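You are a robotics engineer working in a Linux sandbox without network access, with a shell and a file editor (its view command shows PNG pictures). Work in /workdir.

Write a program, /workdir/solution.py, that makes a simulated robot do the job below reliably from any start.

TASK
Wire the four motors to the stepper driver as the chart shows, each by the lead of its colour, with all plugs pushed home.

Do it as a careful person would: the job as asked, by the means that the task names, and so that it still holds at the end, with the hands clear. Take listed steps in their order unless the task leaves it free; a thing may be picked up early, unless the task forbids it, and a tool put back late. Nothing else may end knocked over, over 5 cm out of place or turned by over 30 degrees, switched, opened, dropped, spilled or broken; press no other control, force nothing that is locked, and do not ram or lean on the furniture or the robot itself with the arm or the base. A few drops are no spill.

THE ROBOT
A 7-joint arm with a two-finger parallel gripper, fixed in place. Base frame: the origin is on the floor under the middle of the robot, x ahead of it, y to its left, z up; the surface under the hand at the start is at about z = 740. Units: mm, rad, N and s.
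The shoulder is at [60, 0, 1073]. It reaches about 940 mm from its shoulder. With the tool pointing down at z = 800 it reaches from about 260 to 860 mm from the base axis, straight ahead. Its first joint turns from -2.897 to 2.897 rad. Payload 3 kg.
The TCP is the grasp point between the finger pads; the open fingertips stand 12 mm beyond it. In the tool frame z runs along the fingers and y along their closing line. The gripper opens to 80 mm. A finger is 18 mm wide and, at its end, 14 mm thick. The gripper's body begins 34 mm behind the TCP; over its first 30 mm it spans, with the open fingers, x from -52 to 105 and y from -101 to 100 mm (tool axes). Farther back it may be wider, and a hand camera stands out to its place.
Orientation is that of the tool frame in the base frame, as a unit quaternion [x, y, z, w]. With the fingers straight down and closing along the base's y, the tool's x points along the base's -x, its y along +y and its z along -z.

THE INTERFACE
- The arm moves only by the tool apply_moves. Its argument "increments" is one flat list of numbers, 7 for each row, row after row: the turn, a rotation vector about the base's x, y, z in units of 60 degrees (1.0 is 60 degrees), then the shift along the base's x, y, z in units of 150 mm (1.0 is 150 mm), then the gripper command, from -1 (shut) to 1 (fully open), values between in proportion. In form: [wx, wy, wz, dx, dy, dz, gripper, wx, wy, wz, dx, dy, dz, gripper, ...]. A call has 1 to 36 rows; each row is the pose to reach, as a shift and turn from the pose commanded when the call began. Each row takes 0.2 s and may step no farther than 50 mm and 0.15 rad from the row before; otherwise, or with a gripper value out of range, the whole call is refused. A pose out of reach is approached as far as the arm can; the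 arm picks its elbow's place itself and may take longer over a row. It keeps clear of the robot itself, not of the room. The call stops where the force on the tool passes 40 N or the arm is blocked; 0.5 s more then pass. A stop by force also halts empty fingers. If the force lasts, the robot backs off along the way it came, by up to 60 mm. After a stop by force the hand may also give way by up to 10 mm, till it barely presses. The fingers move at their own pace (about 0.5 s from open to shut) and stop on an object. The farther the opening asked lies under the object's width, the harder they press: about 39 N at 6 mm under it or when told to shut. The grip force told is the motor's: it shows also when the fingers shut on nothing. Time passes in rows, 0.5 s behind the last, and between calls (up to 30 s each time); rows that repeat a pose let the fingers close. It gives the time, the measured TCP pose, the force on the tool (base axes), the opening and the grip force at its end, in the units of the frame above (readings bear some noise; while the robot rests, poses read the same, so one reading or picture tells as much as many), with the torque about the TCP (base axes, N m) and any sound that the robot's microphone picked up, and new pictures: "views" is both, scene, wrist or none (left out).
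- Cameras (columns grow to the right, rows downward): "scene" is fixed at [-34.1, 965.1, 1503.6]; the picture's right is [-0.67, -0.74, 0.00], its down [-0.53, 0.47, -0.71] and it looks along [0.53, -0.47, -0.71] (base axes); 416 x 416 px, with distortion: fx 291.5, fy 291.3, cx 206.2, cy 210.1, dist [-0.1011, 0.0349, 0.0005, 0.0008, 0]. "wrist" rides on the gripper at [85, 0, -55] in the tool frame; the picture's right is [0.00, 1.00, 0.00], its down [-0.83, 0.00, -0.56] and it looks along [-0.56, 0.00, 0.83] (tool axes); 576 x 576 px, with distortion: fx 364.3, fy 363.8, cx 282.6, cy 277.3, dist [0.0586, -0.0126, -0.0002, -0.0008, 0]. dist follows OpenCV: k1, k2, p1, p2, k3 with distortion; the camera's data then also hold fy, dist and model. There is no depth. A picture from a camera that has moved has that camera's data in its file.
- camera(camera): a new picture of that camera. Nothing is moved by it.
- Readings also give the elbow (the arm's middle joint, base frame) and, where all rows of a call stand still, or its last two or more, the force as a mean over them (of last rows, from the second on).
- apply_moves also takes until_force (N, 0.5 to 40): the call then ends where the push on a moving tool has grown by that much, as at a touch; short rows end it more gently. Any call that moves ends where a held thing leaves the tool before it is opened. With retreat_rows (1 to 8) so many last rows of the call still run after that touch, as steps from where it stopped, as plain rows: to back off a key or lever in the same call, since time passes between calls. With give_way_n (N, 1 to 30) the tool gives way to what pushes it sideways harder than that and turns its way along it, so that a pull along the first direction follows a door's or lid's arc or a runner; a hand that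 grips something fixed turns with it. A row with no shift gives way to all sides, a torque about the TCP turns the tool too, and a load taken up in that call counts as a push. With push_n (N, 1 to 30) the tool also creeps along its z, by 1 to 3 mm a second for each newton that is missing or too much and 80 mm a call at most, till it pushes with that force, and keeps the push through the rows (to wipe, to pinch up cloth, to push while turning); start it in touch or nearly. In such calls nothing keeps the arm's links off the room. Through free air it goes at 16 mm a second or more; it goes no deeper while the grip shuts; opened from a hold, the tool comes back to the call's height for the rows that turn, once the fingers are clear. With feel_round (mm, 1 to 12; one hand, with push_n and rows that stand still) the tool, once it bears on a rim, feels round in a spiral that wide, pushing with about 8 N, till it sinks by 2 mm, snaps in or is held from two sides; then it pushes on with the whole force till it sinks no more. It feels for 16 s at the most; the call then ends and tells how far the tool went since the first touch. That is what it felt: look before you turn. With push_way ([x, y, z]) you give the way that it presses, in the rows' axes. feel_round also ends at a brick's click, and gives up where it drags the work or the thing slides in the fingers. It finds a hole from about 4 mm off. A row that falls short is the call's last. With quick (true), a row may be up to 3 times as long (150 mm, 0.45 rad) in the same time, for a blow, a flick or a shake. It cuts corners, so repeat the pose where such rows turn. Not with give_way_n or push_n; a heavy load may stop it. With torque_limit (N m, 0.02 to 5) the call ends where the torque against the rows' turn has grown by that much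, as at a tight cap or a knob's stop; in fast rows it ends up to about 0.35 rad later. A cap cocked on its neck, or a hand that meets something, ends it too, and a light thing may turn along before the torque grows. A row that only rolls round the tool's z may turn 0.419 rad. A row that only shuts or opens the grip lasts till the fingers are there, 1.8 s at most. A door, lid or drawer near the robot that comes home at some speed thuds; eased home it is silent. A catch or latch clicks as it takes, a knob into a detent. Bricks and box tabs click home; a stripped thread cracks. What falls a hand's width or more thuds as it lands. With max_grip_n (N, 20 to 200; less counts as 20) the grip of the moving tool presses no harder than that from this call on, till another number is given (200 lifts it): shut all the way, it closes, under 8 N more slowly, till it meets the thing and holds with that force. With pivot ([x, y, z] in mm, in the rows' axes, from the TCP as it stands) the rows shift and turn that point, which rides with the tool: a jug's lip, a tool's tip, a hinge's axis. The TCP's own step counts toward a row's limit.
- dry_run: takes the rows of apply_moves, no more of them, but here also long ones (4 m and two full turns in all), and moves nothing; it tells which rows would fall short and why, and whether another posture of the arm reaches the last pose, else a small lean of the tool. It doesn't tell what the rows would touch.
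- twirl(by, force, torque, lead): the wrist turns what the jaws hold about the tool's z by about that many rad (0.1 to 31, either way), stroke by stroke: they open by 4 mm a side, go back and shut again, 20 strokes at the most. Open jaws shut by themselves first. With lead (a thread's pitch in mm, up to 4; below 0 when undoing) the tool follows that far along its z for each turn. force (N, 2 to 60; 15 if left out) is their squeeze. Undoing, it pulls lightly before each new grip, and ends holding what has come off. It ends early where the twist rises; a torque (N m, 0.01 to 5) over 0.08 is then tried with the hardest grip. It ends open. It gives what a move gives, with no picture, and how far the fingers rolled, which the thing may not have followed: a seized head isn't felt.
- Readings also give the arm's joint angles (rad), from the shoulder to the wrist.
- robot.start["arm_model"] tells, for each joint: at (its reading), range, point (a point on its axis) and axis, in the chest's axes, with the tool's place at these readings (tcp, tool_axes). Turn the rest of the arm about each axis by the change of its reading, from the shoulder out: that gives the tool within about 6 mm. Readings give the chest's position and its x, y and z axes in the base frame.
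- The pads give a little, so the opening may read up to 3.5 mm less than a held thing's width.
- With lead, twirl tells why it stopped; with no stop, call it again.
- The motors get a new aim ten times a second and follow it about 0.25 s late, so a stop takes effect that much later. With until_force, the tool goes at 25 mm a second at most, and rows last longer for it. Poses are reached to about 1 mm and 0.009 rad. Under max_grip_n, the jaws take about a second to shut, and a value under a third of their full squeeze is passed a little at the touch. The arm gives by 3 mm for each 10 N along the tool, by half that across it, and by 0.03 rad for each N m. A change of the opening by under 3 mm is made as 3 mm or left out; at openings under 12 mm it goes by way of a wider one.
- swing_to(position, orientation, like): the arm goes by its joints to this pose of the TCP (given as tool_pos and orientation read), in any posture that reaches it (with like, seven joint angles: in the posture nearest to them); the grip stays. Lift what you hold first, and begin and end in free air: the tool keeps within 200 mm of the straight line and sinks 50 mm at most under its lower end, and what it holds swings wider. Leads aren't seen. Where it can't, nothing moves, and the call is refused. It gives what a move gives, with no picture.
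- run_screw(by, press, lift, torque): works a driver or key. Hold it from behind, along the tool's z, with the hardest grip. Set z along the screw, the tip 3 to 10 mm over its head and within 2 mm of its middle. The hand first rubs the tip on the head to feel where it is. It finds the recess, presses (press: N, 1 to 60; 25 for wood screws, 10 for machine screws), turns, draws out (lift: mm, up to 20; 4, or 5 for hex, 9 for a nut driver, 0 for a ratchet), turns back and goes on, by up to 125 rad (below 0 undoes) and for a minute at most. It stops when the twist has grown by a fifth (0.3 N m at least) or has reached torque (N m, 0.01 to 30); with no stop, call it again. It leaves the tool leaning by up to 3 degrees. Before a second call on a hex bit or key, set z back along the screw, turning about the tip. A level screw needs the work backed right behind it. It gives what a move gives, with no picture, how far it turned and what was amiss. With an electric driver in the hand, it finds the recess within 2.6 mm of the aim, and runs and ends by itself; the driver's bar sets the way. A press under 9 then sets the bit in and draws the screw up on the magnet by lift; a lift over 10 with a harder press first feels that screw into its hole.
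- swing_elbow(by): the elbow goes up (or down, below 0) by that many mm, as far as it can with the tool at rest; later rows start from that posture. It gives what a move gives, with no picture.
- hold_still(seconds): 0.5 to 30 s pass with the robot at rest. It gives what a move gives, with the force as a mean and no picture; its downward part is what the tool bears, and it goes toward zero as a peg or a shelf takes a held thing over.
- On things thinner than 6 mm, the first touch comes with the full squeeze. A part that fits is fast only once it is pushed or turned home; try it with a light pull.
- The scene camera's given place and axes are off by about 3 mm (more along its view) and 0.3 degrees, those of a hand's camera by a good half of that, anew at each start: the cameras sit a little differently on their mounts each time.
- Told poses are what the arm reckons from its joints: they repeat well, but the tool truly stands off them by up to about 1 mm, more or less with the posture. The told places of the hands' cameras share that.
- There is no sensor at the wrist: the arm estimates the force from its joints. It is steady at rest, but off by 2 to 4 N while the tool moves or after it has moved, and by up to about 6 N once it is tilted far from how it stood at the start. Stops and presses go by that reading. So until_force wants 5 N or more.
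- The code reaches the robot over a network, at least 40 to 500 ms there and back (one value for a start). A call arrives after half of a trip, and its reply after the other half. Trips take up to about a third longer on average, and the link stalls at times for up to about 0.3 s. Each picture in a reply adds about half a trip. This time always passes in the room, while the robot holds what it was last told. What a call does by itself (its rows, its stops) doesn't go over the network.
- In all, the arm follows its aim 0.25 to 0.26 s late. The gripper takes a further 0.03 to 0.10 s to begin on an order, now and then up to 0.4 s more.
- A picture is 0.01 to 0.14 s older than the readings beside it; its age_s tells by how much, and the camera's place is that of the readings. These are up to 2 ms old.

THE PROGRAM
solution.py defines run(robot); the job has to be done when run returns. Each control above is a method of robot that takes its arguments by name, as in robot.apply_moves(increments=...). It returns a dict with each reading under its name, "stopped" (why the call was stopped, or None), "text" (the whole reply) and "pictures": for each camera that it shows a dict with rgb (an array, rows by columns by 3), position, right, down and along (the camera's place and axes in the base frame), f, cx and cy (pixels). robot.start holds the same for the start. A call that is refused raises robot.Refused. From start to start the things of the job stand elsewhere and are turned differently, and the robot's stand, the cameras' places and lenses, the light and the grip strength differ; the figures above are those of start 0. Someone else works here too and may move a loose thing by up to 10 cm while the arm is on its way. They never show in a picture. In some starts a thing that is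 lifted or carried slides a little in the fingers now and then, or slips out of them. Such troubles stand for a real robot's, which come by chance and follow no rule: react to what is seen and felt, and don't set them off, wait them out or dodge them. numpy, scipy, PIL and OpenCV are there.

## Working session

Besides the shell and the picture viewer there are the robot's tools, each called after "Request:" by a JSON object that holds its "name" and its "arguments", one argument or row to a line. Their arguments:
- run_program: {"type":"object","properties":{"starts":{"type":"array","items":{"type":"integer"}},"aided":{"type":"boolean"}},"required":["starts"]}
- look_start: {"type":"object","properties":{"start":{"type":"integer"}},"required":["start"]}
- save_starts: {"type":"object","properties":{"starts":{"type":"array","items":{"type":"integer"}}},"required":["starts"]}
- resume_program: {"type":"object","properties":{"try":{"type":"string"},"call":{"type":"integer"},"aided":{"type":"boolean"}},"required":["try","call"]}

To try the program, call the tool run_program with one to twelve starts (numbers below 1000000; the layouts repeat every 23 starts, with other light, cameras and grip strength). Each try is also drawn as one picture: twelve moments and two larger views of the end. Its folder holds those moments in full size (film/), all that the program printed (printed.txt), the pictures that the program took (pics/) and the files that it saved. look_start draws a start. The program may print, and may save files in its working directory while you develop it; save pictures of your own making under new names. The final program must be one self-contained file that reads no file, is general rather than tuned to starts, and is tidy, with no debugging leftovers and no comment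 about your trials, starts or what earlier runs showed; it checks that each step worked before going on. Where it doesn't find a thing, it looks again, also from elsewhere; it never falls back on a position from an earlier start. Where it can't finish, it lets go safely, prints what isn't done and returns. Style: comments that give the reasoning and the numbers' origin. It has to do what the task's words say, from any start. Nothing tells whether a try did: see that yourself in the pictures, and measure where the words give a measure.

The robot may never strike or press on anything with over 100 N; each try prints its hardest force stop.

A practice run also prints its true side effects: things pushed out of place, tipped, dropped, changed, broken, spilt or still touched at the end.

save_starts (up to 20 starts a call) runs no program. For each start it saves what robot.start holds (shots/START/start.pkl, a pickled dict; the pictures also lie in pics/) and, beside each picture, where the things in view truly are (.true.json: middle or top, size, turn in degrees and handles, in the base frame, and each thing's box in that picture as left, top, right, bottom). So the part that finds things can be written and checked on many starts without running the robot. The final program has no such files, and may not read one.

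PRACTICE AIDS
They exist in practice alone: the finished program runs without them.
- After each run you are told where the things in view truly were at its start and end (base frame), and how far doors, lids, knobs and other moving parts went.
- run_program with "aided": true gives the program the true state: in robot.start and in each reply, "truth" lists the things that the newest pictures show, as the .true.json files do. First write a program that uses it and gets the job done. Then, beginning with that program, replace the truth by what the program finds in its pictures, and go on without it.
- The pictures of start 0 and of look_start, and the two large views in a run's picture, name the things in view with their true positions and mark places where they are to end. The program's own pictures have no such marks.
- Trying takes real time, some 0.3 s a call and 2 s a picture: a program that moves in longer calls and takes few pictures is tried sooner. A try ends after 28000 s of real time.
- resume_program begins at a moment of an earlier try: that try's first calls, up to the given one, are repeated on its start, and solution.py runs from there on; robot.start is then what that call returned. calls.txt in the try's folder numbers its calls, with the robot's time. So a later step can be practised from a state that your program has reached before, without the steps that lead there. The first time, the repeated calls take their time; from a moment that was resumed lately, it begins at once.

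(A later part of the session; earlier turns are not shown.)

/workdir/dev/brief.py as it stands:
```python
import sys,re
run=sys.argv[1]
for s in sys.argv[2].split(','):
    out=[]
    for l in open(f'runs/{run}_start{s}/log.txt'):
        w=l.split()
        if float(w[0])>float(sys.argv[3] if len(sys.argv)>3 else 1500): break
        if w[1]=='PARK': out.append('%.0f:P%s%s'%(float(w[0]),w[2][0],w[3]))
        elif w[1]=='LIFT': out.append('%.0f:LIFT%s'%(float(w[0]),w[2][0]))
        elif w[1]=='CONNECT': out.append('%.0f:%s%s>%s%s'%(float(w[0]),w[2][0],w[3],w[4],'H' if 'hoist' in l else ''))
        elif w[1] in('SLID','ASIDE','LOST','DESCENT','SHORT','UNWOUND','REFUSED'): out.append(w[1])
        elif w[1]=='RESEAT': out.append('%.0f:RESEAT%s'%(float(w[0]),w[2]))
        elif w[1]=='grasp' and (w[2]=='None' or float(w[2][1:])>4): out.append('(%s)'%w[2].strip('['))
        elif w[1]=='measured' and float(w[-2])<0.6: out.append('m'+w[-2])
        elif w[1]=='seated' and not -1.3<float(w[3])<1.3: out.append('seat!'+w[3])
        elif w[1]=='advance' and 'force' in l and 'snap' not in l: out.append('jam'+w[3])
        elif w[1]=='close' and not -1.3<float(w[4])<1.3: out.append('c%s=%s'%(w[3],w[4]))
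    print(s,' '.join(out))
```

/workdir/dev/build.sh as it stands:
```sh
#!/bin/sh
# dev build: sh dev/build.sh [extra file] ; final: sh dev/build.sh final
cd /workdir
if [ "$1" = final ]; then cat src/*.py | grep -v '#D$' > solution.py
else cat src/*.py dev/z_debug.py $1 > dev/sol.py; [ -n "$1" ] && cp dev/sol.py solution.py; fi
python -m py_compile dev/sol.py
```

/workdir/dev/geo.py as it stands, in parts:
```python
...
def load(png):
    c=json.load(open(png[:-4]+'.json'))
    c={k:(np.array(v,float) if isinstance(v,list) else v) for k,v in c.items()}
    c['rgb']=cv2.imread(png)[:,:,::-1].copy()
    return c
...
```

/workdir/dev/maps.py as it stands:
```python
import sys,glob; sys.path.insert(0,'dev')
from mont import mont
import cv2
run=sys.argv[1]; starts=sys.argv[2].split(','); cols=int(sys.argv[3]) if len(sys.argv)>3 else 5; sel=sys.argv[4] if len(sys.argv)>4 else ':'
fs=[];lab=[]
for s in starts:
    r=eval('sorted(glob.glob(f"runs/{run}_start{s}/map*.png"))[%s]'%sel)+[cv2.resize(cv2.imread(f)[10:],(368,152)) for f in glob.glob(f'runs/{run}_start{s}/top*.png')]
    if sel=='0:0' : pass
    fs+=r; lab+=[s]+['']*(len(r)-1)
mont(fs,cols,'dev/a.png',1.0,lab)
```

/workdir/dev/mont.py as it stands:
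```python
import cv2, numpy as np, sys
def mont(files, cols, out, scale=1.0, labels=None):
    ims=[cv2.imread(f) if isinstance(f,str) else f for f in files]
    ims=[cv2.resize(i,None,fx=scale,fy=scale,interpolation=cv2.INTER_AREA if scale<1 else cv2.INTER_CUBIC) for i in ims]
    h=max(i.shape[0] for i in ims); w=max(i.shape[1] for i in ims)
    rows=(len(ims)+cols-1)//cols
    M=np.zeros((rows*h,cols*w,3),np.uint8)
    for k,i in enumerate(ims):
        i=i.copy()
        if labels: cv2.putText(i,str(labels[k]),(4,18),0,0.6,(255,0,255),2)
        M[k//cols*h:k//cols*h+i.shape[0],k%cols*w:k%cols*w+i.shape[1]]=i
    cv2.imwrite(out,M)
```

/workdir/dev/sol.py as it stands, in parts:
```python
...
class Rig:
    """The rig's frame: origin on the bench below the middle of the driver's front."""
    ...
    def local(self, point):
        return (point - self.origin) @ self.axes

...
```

Request:
{"name": "run_program", "arguments": {
  "starts": [69,71,84,87,89,80,81,70,72,73,74,75]
}}

```text
start 69: the program ran to its end; ended at 685 s after 298 calls; force stops 0; side effects: none; picture: runs/019_start69/film.png
truly, at the start (base frame, mm): motor lead middle [410.0, 432.0, 744.0]; lead plug middle [438.0, 559.0, 747.0], turned -30.0 degrees; lead plug middle [499.0, 520.0, 747.0], turned -31.0 degrees; motor lead middle [478.0, 378.0, 744.0]; lead plug middle [553.0, 478.0, 747.0], turned -56.0 degrees; lead plug middle [600.0, 423.0, 747.0], turned -51.0 degrees; motor lead middle [603.0, 245.0, 743.0]; lead plug middle [640.0, 367.0, 747.0], turned -33.0 degrees; lead plug middle [700.0, 328.0, 747.0], turned -33.0 degrees; motor lead middle [167.0, 625.0, 743.0]; lead plug middle [277.0, 691.0, 747.0], turned -75.0 degrees; lead plug middle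 [295.0, 621.0, 747.0], turned -75.0 degrees
truly, at the end (base frame, mm): motor lead middle [345.0, 589.0, 755.0]; lead plug middle [333.0, 750.0, 772.0], turned -45.0 degrees; lead plug middle [510.0, 573.0, 772.0], turned -45.0 degrees; motor lead middle [342.0, 573.0, 755.0]; lead plug middle [396.0, 686.0, 772.0], turned -45.0 degrees; lead plug middle [474.0, 609.0, 772.0], turned -45.0 degrees; motor lead middle [518.0, 398.0, 755.0]; lead plug middle [545.0, 538.0, 772.0], turned -45.0 degrees; lead plug middle [658.0, 425.0, 772.0], turned -45.0 degrees; motor lead middle [569.0, 354.0, 756.0]; lead plug middle [580.0, 502.0, 772.0], turned -45.0 degrees; lead plug middle [722.0, 361.0, 772.0], turned -45.0 degrees
All eight plugs are home.

start 71: the program ran to its end; ended at 740 s after 331 calls; force stops 0; side effects: none; picture: runs/019_start71/film.png
truly, at the start (base frame, mm): motor lead middle [380.0, 318.0, 745.0]; lead plug middle [382.0, 446.0, 747.0], turned -17.0 degrees; lead plug middle [450.0, 424.0, 747.0], turned -18.0 degrees; motor lead middle [385.0, 279.0, 744.0]; lead plug middle [479.0, 362.0, 747.0], turned -65.0 degrees; lead plug middle [513.0, 300.0, 747.0], turned -66.0 degrees; motor lead middle [376.0, 136.0, 740.0]; lead plug middle [444.0, 241.0, 747.0], turned -51.0 degrees; lead plug middle [488.0, 195.0, 747.0], turned -46.0 degrees; motor lead middle [157.0, 462.0, 743.0]; lead plug middle [202.0, 581.0, 747.0], turned -37.0 degrees; lead plug middle [259.0, 538.0, 747.0], turned -37.0 degrees
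truly, at the end (base frame, mm): motor lead middle [309.0, 487.0, 756.0]; lead plug middle [297.0, 644.0, 772.0], turned -45.0 degrees; lead plug middle [474.0, 467.0, 772.0], turned -45.0 degrees; motor lead middle [314.0, 457.0, 756.0]; lead plug middle [361.0, 580.0, 772.0], turned -45.0 degrees; lead plug middle [439.0, 502.0, 772.0], turned -45.0 degrees; motor lead middle [484.0, 291.0, 755.0]; lead plug middle [510.0, 432.0, 772.0], turned -45.0 degrees; lead plug middle [623.0, 318.0, 772.0], turned -45.0 degrees; motor lead middle [534.0, 247.0, 755.0]; lead plug middle [545.0, 396.0, 772.0], turned -45.0 degrees; lead plug middle [686.0, 255.0, 772.0], turned -45.0 degrees
All eight plugs are home.

start 84: the program ran to its end; ended at 578 s after 263 calls; force stops 0; side effects: none; picture: runs/019_start84/film.png
truly, at the start (base frame, mm): motor lead middle [400.0, 338.0, 743.0]; lead plug middle [465.0, 448.0, 747.0], turned -47.0 degrees; lead plug middle [514.0, 396.0, 747.0], turned -47.0 degrees; motor lead middle [525.0, 215.0, 744.0]; lead plug middle [546.0, 338.0, 747.0], turned -25.0 degrees; lead plug middle [602.0, 316.0, 747.0], turned -24.0 degrees; motor lead middle [586.0, 206.0, 744.0]; lead plug middle [715.0, 251.0, 747.0], turned -82.0 degrees; lead plug middle [701.0, 173.0, 747.0], turned -86.0 degrees; motor lead middle [285.0, 416.0, 743.0]; lead plug middle [323.0, 539.0, 747.0], turned -33.0 degrees; lead plug middle [383.0, 499.0, 747.0], turned -33.0 degrees
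truly, at the end (base frame, mm): motor lead middle [382.0, 480.0, 755.0]; lead plug middle [368.0, 644.0, 772.0], turned -45.0 degrees; lead plug middle [545.0, 467.0, 772.0], turned -45.0 degrees; motor lead middle [422.0, 438.0, 756.0]; lead plug middle [432.0, 580.0, 772.0], turned -45.0 degrees; lead plug middle [509.0, 502.0, 772.0], turned -45.0 degrees; motor lead middle [541.0, 329.0, 755.0]; lead plug middle [580.0, 432.0, 772.0], turned -45.0 degrees; lead plug middle [693.0, 318.0, 772.0], turned -45.0 degrees; motor lead middle [604.0, 248.0, 754.0]; lead plug middle [616.0, 396.0, 772.0], turned -45.0 degrees; lead plug middle [757.0, 255.0, 772.0], turned -45.0 degrees
All eight plugs are home.

start 87: the program ran to its end; ended at 1127 s after 428 calls; force stops 0; side effects: none; picture: runs/019_start87/film.png
truly, at the start (base frame, mm): motor lead middle [258.0, 508.0, 743.0]; lead plug middle [355.0, 592.0, 747.0], turned -66.0 degrees; lead plug middle [385.0, 526.0, 747.0], turned -66.0 degrees; motor lead middle [504.0, 275.0, 744.0]; lead plug middle [530.0, 412.0, 747.0], turned -22.0 degrees; lead plug middle [589.0, 355.0, 747.0], turned -21.0 degrees; motor lead middle [446.0, 228.0, 744.0]; lead plug middle [539.0, 318.0, 747.0], turned -61.0 degrees; lead plug middle [567.0, 256.0, 747.0], turned -59.0 degrees; motor lead middle [204.0, 494.0, 745.0]; lead plug middle [196.0, 623.0, 747.0], turned -12.0 degrees; lead plug middle [267.0, 605.0, 747.0], turned -14.0 degrees
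truly, at the end (base frame, mm): motor lead middle [309.0, 554.0, 754.0]; lead plug middle [297.0, 715.0, 772.0], turned -45.0 degrees; lead plug middle [474.0, 538.0, 772.0], turned -45.0 degrees; motor lead middle [395.0, 511.0, 758.0]; lead plug middle [361.0, 651.0, 772.0], turned -44.0 degrees; lead plug middle [439.0, 573.0, 772.0], turned -45.0 degrees; motor lead middle [479.0, 437.0, 755.0]; lead plug middle [546.0, 464.0, 747.0], turned -121.0 degrees; lead plug middle [623.0, 389.0, 772.0], turned -45.0 degrees; motor lead middle [533.0, 319.0, 755.0]; lead plug middle [545.0, 467.0, 772.0], turned -45.0 degrees; lead plug middle [686.0, 325.0, 772.0], turned -45.0 degrees
Not done: no plug is home in driver Z.

start 89: the program ran to its end; ended at 529 s after 257 calls; force stops 0; side effects: none; picture: runs/019_start89/film.png
truly, at the start (base frame, mm): motor lead middle [435.0, 467.0, 744.0]; lead plug middle [415.0, 594.0, 747.0], turned -6.0 degrees; lead plug middle [481.0, 584.0, 747.0], turned -5.0 degrees; motor lead middle [476.0, 381.0, 744.0]; lead plug middle [567.0, 469.0, 747.0], turned -62.0 degrees; lead plug middle [602.0, 405.0, 747.0], turned -61.0 degrees; motor lead middle [521.0, 174.0, 743.0]; lead plug middle [548.0, 299.0, 747.0], turned -29.0 degrees; lead plug middle [611.0, 264.0, 747.0], turned -29.0 degrees; motor lead middle [274.0, 549.0, 743.0]; lead plug middle [304.0, 673.0, 747.0], turned -30.0 degrees; lead plug middle [366.0, 637.0, 747.0], turned -30.0 degrees
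truly, at the end (base frame, mm): motor lead middle [352.0, 613.0, 753.0]; lead plug middle [333.0, 750.0, 772.0], turned -45.0 degrees; lead plug middle [510.0, 573.0, 772.0], turned -45.0 degrees; motor lead middle [344.0, 587.0, 754.0]; lead plug middle [396.0, 686.0, 772.0], turned -45.0 degrees; lead plug middle [474.0, 609.0, 772.0], turned -45.0 degrees; motor lead middle [518.0, 399.0, 755.0]; lead plug middle [545.0, 538.0, 772.0], turned -45.0 degrees; lead plug middle [658.0, 425.0, 772.0], turned -45.0 degrees; motor lead middle [569.0, 354.0, 756.0]; lead plug middle [580.0, 502.0, 772.0], turned -45.0 degrees; lead plug middle [722.0, 361.0, 772.0], turned -45.0 degrees
All eight plugs are home.

start 80: the program ran to its end; ended at 585 s after 236 calls; force stops 0; side effects: none; picture: runs/019_start80/film.png
truly, at the start (base frame, mm): motor lead middle [293.0, 299.0, 743.0]; lead plug middle [372.0, 401.0, 747.0], turned -57.0 degrees; lead plug middle [435.0, 293.0, 747.0], turned -80.0 degrees; motor lead middle [412.0, 288.0, 744.0]; lead plug middle [431.0, 407.0, 747.0], turned -34.0 degrees; lead plug middle [521.0, 376.0, 747.0], turned -38.0 degrees; motor lead middle [436.0, 130.0, 743.0]; lead plug middle [470.0, 253.0, 747.0], turned -32.0 degrees; lead plug middle [531.0, 215.0, 747.0], turned -32.0 degrees; motor lead middle [68.0, 470.0, 742.0]; lead plug middle [163.0, 555.0, 747.0], turned -64.0 degrees; lead plug middle [194.0, 490.0, 747.0], turned -64.0 degrees; dice pack middle [757.0, 149.0, 749.0], turned -41.0 degrees
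truly, at the end (base frame, mm): motor lead middle [275.0, 516.0, 755.0]; lead plug middle [262.0, 679.0, 772.0], turned -45.0 degrees; lead plug middle [439.0, 502.0, 772.0], turned -45.0 degrees; motor lead middle [276.0, 497.0, 755.0]; lead plug middle [325.0, 616.0, 772.0], turned -45.0 degrees; lead plug middle [403.0, 538.0, 772.0], turned -45.0 degrees; motor lead middle [447.0, 328.0, 755.0]; lead plug middle [474.0, 467.0, 772.0], turned -45.0 degrees; lead plug middle [587.0, 354.0, 772.0], turned -45.0 degrees; motor lead middle [498.0, 283.0, 756.0]; lead plug middle [509.0, 432.0, 772.0], turned -45.0 degrees; lead plug middle [651.0, 290.0, 772.0], turned -45.0 degrees
All eight plugs are home.

start 81: the program ran to its end; ended at 582 s after 228 calls; force stops 0; side effects: none; picture: runs/019_start81/film.png
truly, at the start (base frame, mm): motor lead middle [304.0, 493.0, 744.0]; lead plug middle [367.0, 603.0, 747.0], turned -48.0 degrees; lead plug middle [415.0, 550.0, 747.0], turned -48.0 degrees; motor lead middle [364.0, 406.0, 743.0]; lead plug middle [458.0, 494.0, 747.0], turned -63.0 degrees; lead plug middle [490.0, 429.0, 747.0], turned -63.0 degrees; motor lead middle [413.0, 318.0, 743.0]; lead plug middle [521.0, 386.0, 747.0], turned -75.0 degrees; lead plug middle [540.0, 316.0, 747.0], turned -75.0 degrees; motor lead middle [184.0, 483.0, 741.0]; lead plug middle [252.0, 591.0, 747.0], turned -48.0 degrees; lead plug middle [300.0, 537.0, 747.0], turned -48.0 degrees
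truly, at the end (base frame, mm): motor lead middle [312.0, 622.0, 753.0]; lead plug middle [297.0, 785.0, 772.0], turned -45.0 degrees; lead plug middle [474.0, 609.0, 772.0], turned -45.0 degrees; motor lead middle [313.0, 599.0, 756.0]; lead plug middle [361.0, 722.0, 772.0], turned -45.0 degrees; lead plug middle [439.0, 644.0, 772.0], turned -45.0 degrees; motor lead middle [483.0, 434.0, 755.0]; lead plug middle [510.0, 573.0, 772.0], turned -45.0 degrees; lead plug middle [623.0, 460.0, 772.0], turned -45.0 degrees; motor lead middle [534.0, 389.0, 756.0]; lead plug middle [545.0, 538.0, 772.0], turned -45.0 degrees; lead plug middle [686.0, 396.0, 772.0], turned -45.0 degrees
All eight plugs are home.

start 70: the program ran to its end; ended at 540 s after 234 calls; force stops 0; side effects: none; picture: runs/019_start70/film.png
truly, at the start (base frame, mm): motor lead middle [366.0, 496.0, 743.0]; lead plug middle [443.0, 605.0, 747.0], turned -75.0 degrees; lead plug middle [461.0, 536.0, 747.0], turned -75.0 degrees; motor lead middle [494.0, 329.0, 743.0]; lead plug middle [577.0, 426.0, 747.0], turned -61.0 degrees; lead plug middle [616.0, 366.0, 747.0], turned -54.0 degrees; motor lead middle [409.0, 294.0, 744.0]; lead plug middle [526.0, 351.0, 747.0], turned -76.0 degrees; lead plug middle [530.0, 290.0, 749.0], turned -75.0 degrees; motor lead middle [251.0, 417.0, 741.0]; lead plug middle [260.0, 544.0, 747.0], turned -20.0 degrees; lead plug middle [327.0, 519.0, 747.0], turned -20.0 degrees
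truly, at the end (base frame, mm): motor lead middle [394.0, 544.0, 755.0]; lead plug middle [368.0, 715.0, 772.0], turned -45.0 degrees; lead plug middle [545.0, 538.0, 772.0], turned -45.0 degrees; motor lead middle [383.0, 529.0, 755.0]; lead plug middle [432.0, 651.0, 772.0], turned -45.0 degrees; lead plug middle [509.0, 573.0, 772.0], turned -45.0 degrees; motor lead middle [553.0, 363.0, 755.0]; lead plug middle [580.0, 502.0, 772.0], turned -45.0 degrees; lead plug middle [693.0, 389.0, 772.0], turned -45.0 degrees; motor lead middle [604.0, 319.0, 756.0]; lead plug middle [616.0, 467.0, 772.0], turned -45.0 degrees; lead plug middle [757.0, 326.0, 772.0], turned -45.0 degrees
All eight plugs are home.

start 72: the program ran to its end; ended at 464 s after 222 calls; force stops 0; side effects: none; picture: runs/019_start72/film.png
truly, at the start (base frame, mm): motor lead middle [443.0, 235.0, 744.0]; lead plug middle [515.0, 341.0, 747.0], turned -51.0 degrees; lead plug middle [561.0, 285.0, 747.0], turned -50.0 degrees; motor lead middle [525.0, 236.0, 743.0]; lead plug middle [605.0, 335.0, 747.0], turned -55.0 degrees; lead plug middle [647.0, 276.0, 747.0], turned -56.0 degrees; motor lead middle [610.0, 59.0, 743.0]; lead plug middle [619.0, 187.0, 747.0], turned -20.0 degrees; lead plug middle [687.0, 162.0, 747.0], turned -20.0 degrees; motor lead middle [338.0, 467.0, 743.0]; lead plug middle [357.0, 594.0, 747.0], turned -25.0 degrees; lead plug middle [423.0, 563.0, 747.0], turned -25.0 degrees
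truly, at the end (base frame, mm): motor lead middle [417.0, 445.0, 755.0]; lead plug middle [403.0, 608.0, 772.0], turned -45.0 degrees; lead plug middle [580.0, 432.0, 772.0], turned -45.0 degrees; motor lead middle [416.0, 426.0, 756.0]; lead plug middle [467.0, 545.0, 772.0], turned -45.0 degrees; lead plug middle [545.0, 467.0, 772.0], turned -45.0 degrees; motor lead middle [589.0, 257.0, 755.0]; lead plug middle [615.0, 396.0, 772.0], turned -45.0 degrees; lead plug middle [729.0, 283.0, 772.0], turned -45.0 degrees; motor lead middle [640.0, 212.0, 756.0]; lead plug middle [651.0, 361.0, 772.0], turned -45.0 degrees; lead plug middle [792.0, 219.0, 772.0], turned -45.0 degrees
All eight plugs are home.

start 73: the program ran to its end; ended at 445 s after 208 calls; force stops 0; side effects: none; picture: runs/019_start73/film.png
truly, at the start (base frame, mm): motor lead middle [349.0, 304.0, 743.0]; lead plug middle [361.0, 432.0, 747.0], turned -22.0 degrees; lead plug middle [428.0, 405.0, 747.0], turned -22.0 degrees; motor lead middle [481.0, 179.0, 743.0]; lead plug middle [475.0, 306.0, 747.0], turned -14.0 degrees; lead plug middle [545.0, 289.0, 747.0], turned -14.0 degrees; motor lead middle [548.0, 92.0, 743.0]; lead plug middle [634.0, 186.0, 747.0], turned -59.0 degrees; lead plug middle [671.0, 124.0, 747.0], turned -59.0 degrees; motor lead middle [313.0, 459.0, 743.0]; lead plug middle [372.0, 570.0, 747.0], turned -42.0 degrees; lead plug middle [426.0, 522.0, 747.0], turned -42.0 degrees; dice pack middle [827.0, 78.0, 749.0], turned -41.0 degrees
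truly, at the end (base frame, mm): motor lead middle [346.0, 445.0, 756.0]; lead plug middle [333.0, 608.0, 772.0], turned -45.0 degrees; lead plug middle [510.0, 432.0, 772.0], turned -45.0 degrees; motor lead middle [348.0, 422.0, 756.0]; lead plug middle [396.0, 545.0, 772.0], turned -45.0 degrees; lead plug middle [474.0, 467.0, 772.0], turned -45.0 degrees; motor lead middle [518.0, 257.0, 755.0]; lead plug middle [545.0, 396.0, 772.0], turned -45.0 degrees; lead plug middle [658.0, 283.0, 772.0], turned -45.0 degrees; motor lead middle [567.0, 214.0, 756.0]; lead plug middle [580.0, 361.0, 772.0], turned -45.0 degrees; lead plug middle [722.0, 220.0, 772.0], turned -45.0 degrees
All eight plugs are home.

start 74: the program ran to its end; ended at 632 s after 301 calls; force stops 0; side effects: none; picture: runs/019_start74/film.png
truly, at the start (base frame, mm): motor lead middle [353.0, 426.0, 743.0]; lead plug middle [423.0, 533.0, 747.0], turned -45.0 degrees; lead plug middle [469.0, 478.0, 747.0], turned -50.0 degrees; motor lead middle [426.0, 344.0, 743.0]; lead plug middle [503.0, 446.0, 747.0], turned -54.0 degrees; lead plug middle [546.0, 388.0, 747.0], turned -54.0 degrees; motor lead middle [453.0, 168.0, 743.0]; lead plug middle [539.0, 263.0, 747.0], turned -59.0 degrees; lead plug middle [577.0, 201.0, 747.0], turned -59.0 degrees; motor lead middle [246.0, 410.0, 744.0]; lead plug middle [265.0, 543.0, 747.0], turned -17.0 degrees; lead plug middle [304.0, 510.0, 747.0], turned -11.0 degrees
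truly, at the end (base frame, mm): motor lead middle [346.0, 516.0, 755.0]; lead plug middle [333.0, 679.0, 772.0], turned -45.0 degrees; lead plug middle [509.0, 502.0, 772.0], turned -45.0 degrees; motor lead middle [347.0, 495.0, 756.0]; lead plug middle [396.0, 616.0, 772.0], turned -45.0 degrees; lead plug middle [474.0, 538.0, 772.0], turned -45.0 degrees; motor lead middle [518.0, 328.0, 755.0]; lead plug middle [545.0, 467.0, 772.0], turned -45.0 degrees; lead plug middle [658.0, 354.0, 772.0], turned -45.0 degrees; motor lead middle [569.0, 283.0, 756.0]; lead plug middle [580.0, 432.0, 772.0], turned -45.0 degrees; lead plug middle [722.0, 290.0, 772.0], turned -45.0 degrees
All eight plugs are home.

start 75: the program ran to its end; ended at 559 s after 270 calls; force stops 0; side effects: none; picture: runs/019_start75/film.png
truly, at the start (base frame, mm): motor lead middle [458.0, 391.0, 745.0]; lead plug middle [492.0, 504.0, 747.0], turned -35.0 degrees; lead plug middle [556.0, 483.0, 747.0], turned -40.0 degrees; motor lead middle [461.0, 276.0, 743.0]; lead plug middle [509.0, 395.0, 747.0], turned -38.0 degrees; lead plug middle [565.0, 350.0, 747.0], turned -38.0 degrees; motor lead middle [586.0, 168.0, 743.0]; lead plug middle [639.0, 285.0, 747.0], turned -41.0 degrees; lead plug middle [694.0, 238.0, 747.0], turned -41.0 degrees; motor lead middle [368.0, 429.0, 743.0]; lead plug middle [374.0, 562.0, 747.0], turned -16.0 degrees; lead plug middle [429.0, 531.0, 747.0], turned -10.0 degrees
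truly, at the end (base frame, mm): motor lead middle [417.0, 516.0, 755.0]; lead plug middle [403.0, 679.0, 772.0], turned -45.0 degrees; lead plug middle [580.0, 502.0, 772.0], turned -45.0 degrees; motor lead middle [419.0, 493.0, 756.0]; lead plug middle [467.0, 615.0, 772.0], turned -45.0 degrees; lead plug middle [545.0, 538.0, 772.0], turned -45.0 degrees; motor lead middle [589.0, 328.0, 755.0]; lead plug middle [616.0, 467.0, 772.0], turned -45.0 degrees; lead plug middle [729.0, 354.0, 772.0], turned -45.0 degrees; motor lead middle [640.0, 282.0, 756.0]; lead plug middle [651.0, 432.0, 772.0], turned -45.0 degrees; lead plug middle [793.0, 290.0, 772.0], turned -45.0 degrees
All eight plugs are home.
```

```bash
cd /workdir; python dev/brief.py 019 69,71,84,87,89,80,81,70,72,73,74,75; python dev/maps.py 019 87 4 :
```

```text
69 32:Py0 67:Pg0 99:Py1 132:r0>0 175:Pg0 (6.37) 215:r0>3 (6.37) ASIDE 250:Pg1 (13.4) 287:Pg1 323:Pg0 357:r0>3 399:g0>1 442:g0>2 484:b0>4 528:b0>6 574:y0>5H 636:y0>7
71 30:Pg1 LOST LOST 59:Pg1 92:Pg0 124:Py0 155:Py1 188:r0>0 235:Pg0 (9.00) 266:Pg0 (16.0) UNWOUND 310:Pg0 (14.4) 344:r0>3 (7.50) ASIDE 382:r0>3 429:g0>1 475:g0>2 522:b1>6 570:b0>4 619:y0>5H seat!2.63 UNWOUND 696:y0>7
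84 30:Py0 63:Py1 96:r0>0 136:r0>3 176:g0>1 215:g0>2 (6.37) ASIDE 252:g0>2 292:b0>4 (6.37) ASIDE 325:b1>6 366:b0>4 (14.5) SHORT 393:b0>4 (15.8) ASIDE 426:b0>4 466:y0>5H UNWOUND 532:y0>7
87 32:Py0 68:Py1 LOST LOST 99:Py1 134:r0>0 178:r0>3 222:Pb1 255:Pb0 (9.78) DESCENT 283:Pb0 (15.2) 324:Pb0 360:Pb0 398:Pb0 434:Pb0 470:Pb0 505:g0>1 550:g0>2 (5.00) ASIDE 587:g0>2 632:b1>6 678:b0>4 (156) 698:b0>4 (158) 718:b0>4 (162) 738:b0>4 (None) 757:b0>4 (None) 776:b0>4 (153) 796:b0>4 (None) 816:b0>4 (150) 834:b0>4 (402) 854:b0>4 (144) 874:b0>4 (152) 894:b0>4 (155) 912:b0>4 (158) 932:y0>5H LOST 961:y0>5H jam11.1 1028:y0>7 SLID ASIDE 1072:y0>7 c4=inf c4=inf
89 30:Py0 61:Py1 92:r0>0 130:r0>3 168:g0>1 (6.37) ASIDE 200:g0>1 (14.0) ASIDE 235:g0>1 SLID ASIDE 273:g0>1 310:g0>2 350:b0>4 387:b0>6 427:y0>5H 484:y0>7
80 34:LIFTg UNWOUND 102:Py0 136:Py1 172:r0>0 218:r0>3 264:g0>1H 328:g0>2 373:b0>4 418:b0>6 465:y0>5H 531:y0>7
81 33:Py0 71:LIFTr 133:Py1 171:r1>3 217:r0>0 264:g0>1 310:g0>2 357:b0>4 403:b0>6 457:y0>5H 532:y0>7
70 32:Py0 66:Py1 100:r0>0 142:r0>3 186:Pb1 219:Pb0 253:g0>1 297:g0>2 340:b0>4 382:b0>6 428:y0>5H 490:y0>7
72 29:Py0 62:Py1 94:r0>0 132:r0>3 171:g0>1 209:g0>2 (5.00) ASIDE 241:g0>2 279:b0>4 316:b0>6 356:y0>5H UNWOUND 420:y0>7
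73 30:Py0 63:Py1 (6.50) 96:r0>0 135:r0>3 175:g0>1 214:g0>2 253:b0>4 292:b0>6 333:y0>5H UNWOUND 400:y0>7
74 30:Py0 62:Py1 94:r0>0 138:r0>3 176:g0>1 215:g0>2 (5.00) ASIDE 252:g0>2 SLID ASIDE 289:g0>2 327:b0>4 SLID ASIDE 364:b0>4 406:b0>6 447:y0>5H SLID ASIDE UNWOUND 510:y0>5 548:y0>7 SLID ASIDE 586:y0>7
75 30:Pg1 59:Pg0 90:Py0 120:Py1 151:r0>0 190:r0>3 (6.37) ASIDE 222:r0>3 262:g0>1 300:g0>2 340:b0>4 381:b0>6 421:y0>5H SLID ASIDE 476:y0>5 514:y0>7 c7=-1.35
```

View /workdir/dev/a.png

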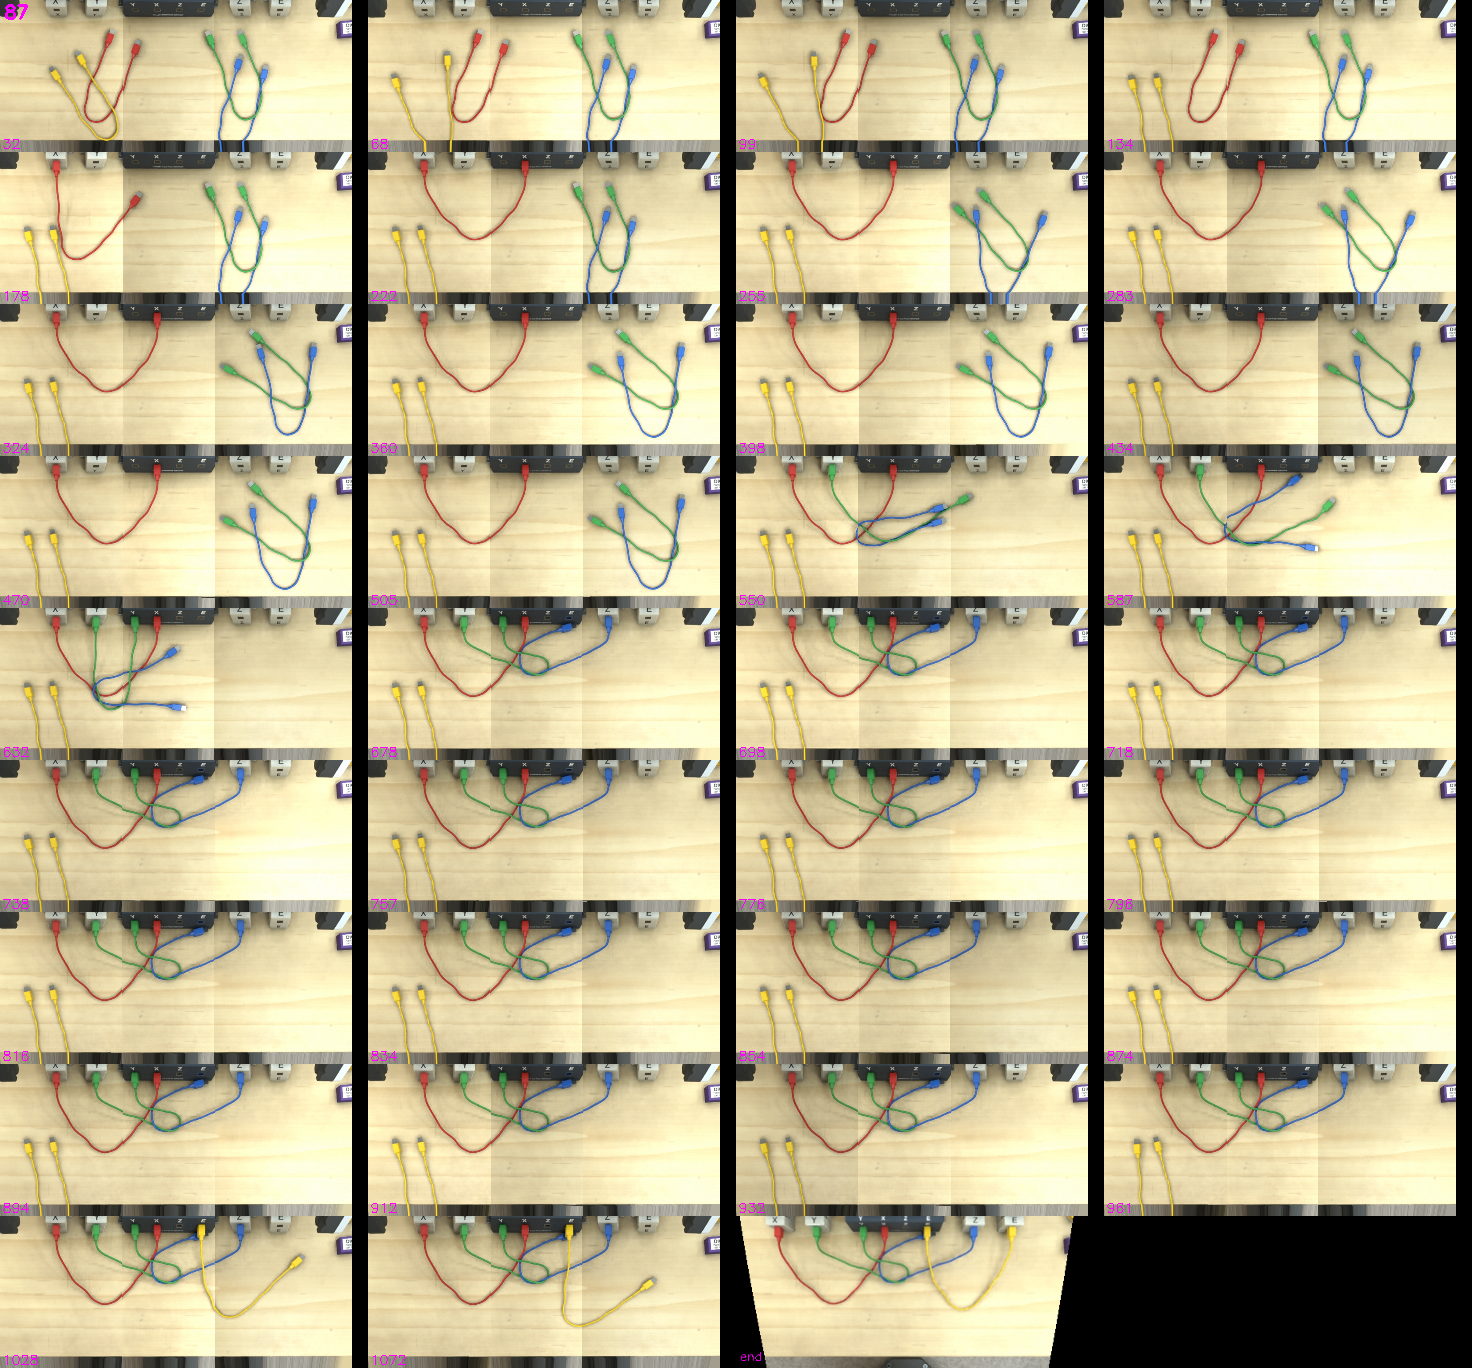

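```bash
cd /workdir; awk '$1>215 && $1<760' runs/019_start87/log.txt | grep -v -E "joints|advance|hover|mouth" | cut -c1-220; cat dev/pics.py; cat dev/t_hold.py | head -30; ls runs/019_start87/pics | head -5
```

```text
 221.8 scan 3 [-0.71 inf inf -0.51 inf inf inf inf] [g>b b>g] [[g 103 -59 24] [g 186 -59 24] [b 176 -120 -18] [b 238 -146 -12] [y -347 -170 12] [y -286 -166 12]]
 221.8 PARK blue 1 [[284 -85.0] [346 -135]]
 228.5   measured [239 -145 6.57] -12.4 rise -0.20 roll 7.52 score 0.72 1
 228.5   grasp [1.00 back 3.50 tip 6.00 open 30 twist 0.00 True]
 237.9   shut 14.3 28.8 [-0.48 0.35 -0.01]
 255.4 scan 3 [-0.47 inf inf -0.36 inf inf inf inf] [g>b b>g] [[g 138 -106 42] [g 199 -68 42] [b 180 -119 6] [b 345 -130 -23] [y -347 -170 12] [y -286 -167 12]]
 255.4 PARK blue 0 [[304 -85.0] [366 -135]]
 264.1   measured [180 -118 6.31] 7.65 rise -0.17 roll 7.93 score 0.72 1
 264.1   grasp [9.78 back 7.00 tip 6.00 open 33 twist 34.4 False]
 272.8   DESCENT stopped [1.47 -0.60 3.89] stopped in row 6: the force on the tool changed by as much as was asked; the commanded pose now lies on the row's line, as far along as the tool got
 282.6 scan 3 [-0.82 inf inf -0.52 inf inf inf inf] [g>b b>g] [[g 139 -106 42] [g 199 -68 42] [b 180 -119 6] [b 344 -130 -23] [y -347 -170 12] [y -286 -166 12]]
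 282.6 PARK blue 0 [[304 -85.0] [366 -135]]
 291.2   measured [181 -119 6.89] 7.50 rise -2.62 roll -0.57 score 0.76 16
 291.2   grasp [15.2 back 107 tip 0.80 open 22 twist -10.3 False]
 303.8   shut 3.20 28.8 [-0.40 -0.10 0.20]
 324.1 scan 3 [-0.61 inf inf -0.66 inf inf inf inf] [g>b b>g] [[g 151 -123 60] [g 222 -43 47] [b 230 -82 18] [b 360 -80 -5] [y -348 -170 18] [y -285 -167 12]]
 324.1 PARK blue 0 [[214 -105] [276 -155]]
 332.8   measured [231 -84.6 6.29] 19.0 rise 1.16 roll 9.46 score 0.71 1
 332.8   grasp [0.96 back 3.50 tip 2.00 open 22 twist 0.00 True]
 342.5   shut 14.5 29.5 [0.40 0.07 0.29]
 359.7 scan 3 [-0.36 inf inf -0.24 inf inf inf inf] [g>b b>g] [[g 152 -124 60] [g 219 -42 47] [b 211 -105 12] [b 361 -79 -12] [y -348 -171 18] [y -286 -165 12]]
 359.7 PARK blue 0 [[214 -105] [276 -155]]
 369.0   measured [212 -104 7.31] 8.02 rise -2.46 roll -3.58 score 0.76 16
 369.0   grasp [0.00 back 3.50 tip 2.31 open 30 twist 0.00 True]
 381.1   shut 14.3 28.9 [-0.19 0.18 0.38]
 398.3 scan 3 [-0.38 inf inf -0.41 inf inf inf inf] [g>b b>g] [[g 152 -124 60] [g 219 -42 47] [b 212 -102 6] [b 361 -78 -12] [y -348 -170 18] [y -286 -165 12]]
 398.3 PARK blue 0 [[214 -105] [276 -155]]
 407.1   measured [212 -103 6.59] 8.41 rise -1.39 roll 9.00 score 0.73 1
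 407.1   grasp [0.00 back 3.50 tip 2.00 open 30 twist 0.00 True]
 417.1   shut 14.5 28.8 [-0.30 -0.52 -0.71]
 434.3 scan 3 [-0.40 inf inf -0.39 inf inf inf inf] [g>b b>g] [[g 152 -123 60] [g 218 -42 47] [b 213 -102 6] [b 361 -78 -12] [y -347 -169 12] [y -286 -166 12]]
 434.3 PARK blue 0 [[214 -105] [276 -155]]
 443.2   measured [213 -103 7.00] 7.38 rise -2.58 roll 0.70 score 0.76 1
 443.2   grasp [0.00 back 3.50 tip 2.00 open 30 twist 0.00 True]
 453.0   shut 14.5 29.0 [0.04 0.20 -0.31]
 469.6 scan 3 [-0.53 inf inf -0.63 inf inf inf inf] [g>b b>g] [[g 150 -123 60] [g 220 -44 47] [b 213 -103 6] [b 361 -79 -12] [y -347 -169 12] [y -286 -165 12]]
 469.6 PARK blue 0 [[214 -105] [276 -155]]
 478.2   measured [212 -104 7.23] 7.21 rise -2.83 roll 0.69 score 0.76 1
 478.2   grasp [0.00 back 3.50 tip 2.23 open 30 twist 0.00 True]
 487.8   shut 14.3 29.7 [-0.27 -1.01 0.16]
 504.8 scan 3 [-0.94 inf inf -0.40 inf inf inf inf] [g>b b>g] [[g 152 -123 60] [g 220 -44 47] [b 212 -102 6] [b 360 -78 -5] [y -347 -169 12] [y -286 -166 12]]
 504.8 CONNECT green 0 1 
 513.0   measured [153 -124 6.84] 60.8 rise -0.18 roll -0.10 score 1.00 1
 513.0   grasp [0.00 back 3.50 tip 2.00 open 30 twist 0.00 True]
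 522.6   shut 14.3 29.4 [0.14 0.16 0.09]
 522.6   hold [-0.00 0.61 0.07] 0.40 0.61 111
 529.6   hold [0.17 0.22 -0.34] 1.45 0.94 109
 540.9   seated 1 0.04 1.00
 549.9 scan 3 [-1.01 -0.89 inf -0.52 inf inf inf inf] [g>b b>g b>r g>r] [[g 149 -69 -59] [b 77 -125 -72] [b 85 -90 -72] [y -347 -170 12] [y -286 -167 12]]
 549.9 CONNECT green 0 2 
 557.8   measured [150 -68.4 6.46] -60.9 rise -0.04 roll -0.51 score 1.00 1
 557.8   grasp [5.00 back 0.70 tip 2.00 open 30 twist -22.9 False]
 567.6   shut 14.5 29.2 [0.16 -0.35 -0.01]
 567.6   ASIDE [145 -140] 0
 586.9 scan 3 [-0.72 -1.30 inf -0.93 inf inf inf inf] [g>b b>g g>r b>r] [[g 139 -83 -41] [b 52 -21 -59] [b 92 -188 -102] [y -347 -169 12] [y -286 -166 12]]
 586.9 CONNECT green 0 2 
 595.1   measured [140 -85.0 7.11] -42.5 rise -3.08 roll -0.43 score 1.00 1
 595.1   grasp [0.00 back 3.50 tip 2.11 open 30 twist 0.00 True]
 604.8   shut 14.3 29.3 [0.22 0.29 -0.52]
 604.8   hold [0.18 0.64 -0.12] -1.94 0.77 114
 610.8   hold [0.79 -0.00 0.33] 0.02 0.86 115
 622.2   seated 2 0.33 1.00
 631.5 scan 3 [-0.40 -0.47 -0.62 -1.00 inf inf inf inf] [g>b b>g b>r g>r] [[b 7 -72 -59] [b 20 -205 -96] [y -347 -170 12] [y -286 -167 12]]
 631.5 CONNECT blue 1 6 
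 640.4   measured [20.5 -206 6.87] -98.1 rise -1.59 roll -0.56 score 0.75 1
 640.4   grasp [0.00 back 3.50 tip 2.00 open 30 twist 0.00 True]
 649.7   shut 14.3 29.0 [0.42 -0.43 0.39]
 649.7   hold [0.79 0.61 -0.41] -1.21 0.88 112
 657.0   hold [0.63 0.16 -0.05] 0.77 0.86 112
 668.4   seated 6 -0.06 1.00
 677.6 scan 3 [-0.21 -0.34 -0.70 -0.67 inf inf -0.67 inf] [r>g g>b b>g g>r b>r] [[b 77 -7 -72] [y -347 -170 12] [y -286 -165 12]]
 677.6 CONNECT blue 0 4 
 685.7   measured [74.9 -9.51 6.78] -74.2 rise 1.96 roll 9.56 score 0.66 16
 685.7   grasp [156 back 182 tip 0.80 open 31 twist 158 False]
 697.6 scan 3 [-0.65 -1.01 -0.19 -0.24 inf inf -1.07 inf] [r>g g>b b>g g>r b>r] [[b 76 -8 -72] [y -349 -170 18] [y -286 -166 12]]
 697.6 CONNECT blue 0 4 
 705.5   measured [74.9 -9.71 6.45] -74.7 rise 0.28 roll 7.54 score 0.65 16
 705.5   grasp [158 back 177 tip 0.80 open 31 twist 149 False]
 717.8 scan 3 [-0.52 -0.83 -0.97 -0.66 inf inf -0.60 inf] [r>g g>b b>g g>r b>r] [[b 77 -7 -72] [y -347 -169 12] [y -286 -165 12]]
 717.8 CONNECT blue 0 4 
 725.6   measured [75.0 -9.58 6.35] -74.5 rise 1.16 roll 7.19 score 0.65 16
 725.6   grasp [162 back 182 tip 0.80 open 26 twist 135 False]
 737.6 scan 3 [-0.97 -1.15 -0.98 -0.76 inf inf -0.85 inf] [r>g g>b b>g g>r b>r] [[b 76 -7 -72] [y -347 -169 12] [y -286 -166 12]]
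 737.6 CONNECT blue 0 4 
 745.7   measured [74.6 -9.59 6.83] -74.3 rise 0.75 roll 10.1 score 0.61 16
 745.7   grasp None
 757.4 scan 3 [-0.56 -0.90 -1.13 -0.44 inf inf -1.02 inf] [r>g g>b b>g g>r b>r] [[b 77 -7 -72] [y -347 -170 12] [y -286 -166 12]]
 757.4 CONNECT blue 0 4 
"""pics.py run start t0 t1 [cols scale]: wrist pictures taken between two times (times come from the log's PIC lines or by order)"""
import sys,glob,json,re; sys.path.insert(0,'dev')
from mont import mont
run=f'runs/{sys.argv[1]}_start{sys.argv[2]}'; t0,t1=map(float,sys.argv[3:5])
fs=sorted(glob.glob(run+'/pics/*_wrist.png'))[1:]
import os
if os.path.exists(run+'/pictimes.txt'):
    ts=[float(l) for l in open(run+'/pictimes.txt')]
else:
    T=float(open(run+'/calls.txt').read().split('\n')[-2].split()[1]); N=int(os.path.basename(fs[-1])[:3]); ts=[int(os.path.basename(f)[:3])*T/N for f in fs]
sel=[(f,t) for f,t in zip(fs,ts) if t0<=t<=t1]
print(len(fs),len(ts),len(sel))
mont([f for f,t in sel],int(sys.argv[5]) if len(sys.argv)>5 else 5,sys.argv[7] if len(sys.argv)>7 else 'dev/a.png',float(sys.argv[6]) if len(sys.argv)>6 else 0.55,['%.0f %s'%(t,f[-13:-10]) for f,t in sel])
import sys,time,pickle,glob,json; sys.path.insert(0,'dev')
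from sol import *; import geo
from t_plug import draw
run='runs/009_start17'
o,y,m,wood=pickle.load(open(run+'/keep.pkl','rb'))['cal']; rig=Rig(o,y)
calls={int(l.split()[0]):float(l.split()[1]) for l in open(run+'/calls.txt')}
def pic(t):
    k=t; return geo.load(f'{run}/pics/{k:03d}_wrist.png')
ims=[]
for t,col,idx in ((126,2,4),(158,2,4),(178,2,6),(83,1,1),(25,0,0),(105,1,2)):
    v=HandView(pic(t),m,wood,14)
    g=Plug(col,rig.world([SOCKET_U[idx],-60,32]),turn(UP*rig.yaw))
    out=[]
    for up,tip in ((0,0),(0,0.25),(0,-0.25),(-4,0),(-4,-0.35),(-4,0.35),(3,0)):
        f=fit_plug([v],g.moved([0,0,up,0,tip,0]),[4,1.5,2.5,0.7,7,0.7],(10,6,4,3,2))
        out.append(f)
    print(t,' | '.join('%s %.0f %.2f'%(((f.position-g.position)@g.axes).round(1),f.rise,f.score) for f in out))
    for letter in (True,False):
        s=sight_socket(v,rig,idx,4,letter); print('   mouth',letter,None if s is None else (rig.local(s)-[SOCKET_U[idx],0,32]).round(2), socket_map(v,rig,idx,4,letter)[2].max())
    ims.append(draw(v,max(out,key=lambda f:f.score),2,80))
geo.smont(ims,6,'dev/a.png')
000_scene.json
000_scene.png
000_wrist.json
000_wrist.png
001_wrist.json
```

```bash
cd /workdir; cat dev/geo.py | head -40; cat dev/r_resume.py; cat dev/mkresume.sh; grep -n "" runs/019_start87/pictimes.txt | awk -F: '$2>668 && $2<700' | tr '\n' ' '; ls runs/019_start87/pics/*_wrist.png | wc -l; wc -l runs/019_start87/pictimes.txt
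```

```text
import cv2, numpy as np, json, pickle, glob, os
def load(png):
    c=json.load(open(png[:-4]+'.json'))
    c={k:(np.array(v,float) if isinstance(v,list) else v) for k,v in c.items()}
    c['rgb']=cv2.imread(png)[:,:,::-1].copy()
    return c
def Rcam(c): 
    R=np.array([c['right'],c['down'],c['along']],float)
    u,_,v=np.linalg.svd(R); return u@v
def project(c,P):
    P=np.asarray(P,float); q=(P-c['position'])@Rcam(c).T
    z=np.maximum(q[...,2],1e-3); x=q[...,0]/z; y=q[...,1]/z
    k1,k2,p1,p2,k3=c.get('dist',np.zeros(5)); r2=np.minimum(x*x+y*y,3)
    d=1+k1*r2+k2*r2*r2+k3*r2**3
    xd=x*d+2*p1*x*y+p2*(r2+2*x*x); yd=y*d+p1*(r2+2*y*y)+2*p2*x*y
    return np.stack([c['f']*xd+c['cx'],c.get('fy',c['f'])*yd+c['cy']],-1)
def ray(c,uv):
    uv=np.asarray(uv,float).reshape(-1,1,2)
    K=np.array([[c['f'],0,c['cx']],[0,c.get('fy',c['f']),c['cy']],[0,0,1]])
    n=cv2.undistortPoints(uv,K,np.array(c.get('dist',np.zeros(5)),float)).reshape(-1,2)
    d=np.c_[n,np.ones(len(n))]@Rcam(c)
    return d/np.linalg.norm(d,axis=1,keepdims=True)
def onz(c,uv,z):
    d=ray(c,uv); t=(z-c['position'][2])/d[:,2]
    return c['position']+d*t[:,None]
def onplane(c,uv,p0,n):
    d=ray(c,uv); t=((np.array(p0)-c['position'])@n)/(d@n)
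    return c['position']+d*t[:,None]
def tri(cs,uvs):
    A=np.zeros((3,3));b=np.zeros(3)
    for c,uv in zip(cs,uvs):
        d=ray(c,uv)[0];M=np.eye(3)-np.outer(d,d);A+=M;b+=M@c['position']
    P=np.linalg.solve(A,b)
    return P,[np.round(project(c,P)-uv,1) for c,uv in zip(cs,uvs)]
def rectify(c,o,a,b,ar,br,res):
    A,B=np.meshgrid(np.arange(ar[0],ar[1],res),np.arange(br[0],br[1],res))
    P=np.array(o,float)+A[...,None]*np.array(a)+B[...,None]*np.array(b)
    uv=project(c,P).astype(np.float32)
    return cv2.remap(c['rgb'],uv[...,0],uv[...,1],cv2.INTER_CUBIC)
def save(f,rgb): cv2.imwrite(f,np.ascontiguousarray(rgb[:,:,::-1]))


def run(robot):
    import pickle
    if 'wrist' not in robot.start.get('pictures',{}): robot.start=robot.apply_moves(increments=[0,0,0,0,0,0,1],views='wrist')
    job=Job(robot); _JOB[0]=job
    o,y,job.mount,job.wood=pickle.load(open('/workdir/runs/017_start66/keep.pkl','rb'))['cal']; job.rig=Rig(o,y); job.chart=(0,1,1,0,2,3,2,3)
    KEEP('cal',(o,y,job.mount,job.wood))
    job.work(); job.withdraw(); TOP(job,'end'); print(job.gaps)
#!/bin/sh
# sh dev/mkresume.sh 017_start66 time [extra]: build a program that goes on from a moment; prints the call number
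cat > dev/r_resume.py <<P


def run(robot):
    import pickle
    if 'wrist' not in robot.start.get('pictures',{}): robot.start=robot.apply_moves(increments=[0,0,0,0,0,0,1],views='wrist')
    job=Job(robot); _JOB[0]=job
    o,y,job.mount,job.wood=pickle.load(open('/workdir/runs/$1/keep.pkl','rb'))['cal']; job.rig=Rig(o,y); job.chart=(0,1,1,0,2,3,2,3)
    KEEP('cal',(o,y,job.mount,job.wood))
    job.work(); job.withdraw(); TOP(job,'end'); print(job.gaps)
P
[ -n "$3" ] && cat $3 >> dev/r_resume.py
sh dev/build.sh dev/r_resume.py
awk -v t=$2 '$2>t-4 && $2<t+2' runs/$1/calls.txt
124:668.4 125:672.1 126:674.9 127:677.6 128:683.6 129:685.7 130:692.1 131:694.9 132:697.6 240
228 runs/019_start87/pictimes.txt
```

```bash
cd /workdir; cat > dev/t_stuck.py <<'EOF'
import sys,pickle,glob,json; sys.path.insert(0,'dev')
from sol import *; import geo
run='runs/019_start87'
o,y,m,wood=pickle.load(open(run+'/keep.pkl','rb'))['cal']; rig=Rig(o,y)
fs=sorted(glob.glob(run+'/pics/*_wrist.png'))
for f in fs[124:142]:
    j=json.load(open(f[:-4]+'.json')); print(f[-13:-10],rig.local(np.array(j['position'])).round(),j.get('t'))
EOF
python dev/t_stuck.py; head -c 600 runs/019_start87/pics/130_wrist.json
```

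```text
295 [  74. -157.   52.] None
298 [ -73. -160.   74.] None
304 [ -74. -125.  113.] None
306 [-229. -170.  330.] None
307 [  -1. -171.  330.] None
308 [ 229. -170.  330.] None
310 [ -48. -244.  181.] None
311 [ -41. -155.  179.] None
313 [ -77. -193.   98.] None
315 [ -76. -192.   53.] None
318 [ 186. -160.   76.] None
325 [ 187. -126.  118.] None
327 [ 229. -171.  330.] None
328 [   0. -170.  330.] None
329 [-230. -170.  330.] None
330 [ 29. -69. 180.] None
331 [  1.  15. 179.] None
332 [ 230. -170.  331.] Nonehead: cannot open 'runs/019_start87/pics/130_wrist.json' for reading: No such file or directory
```

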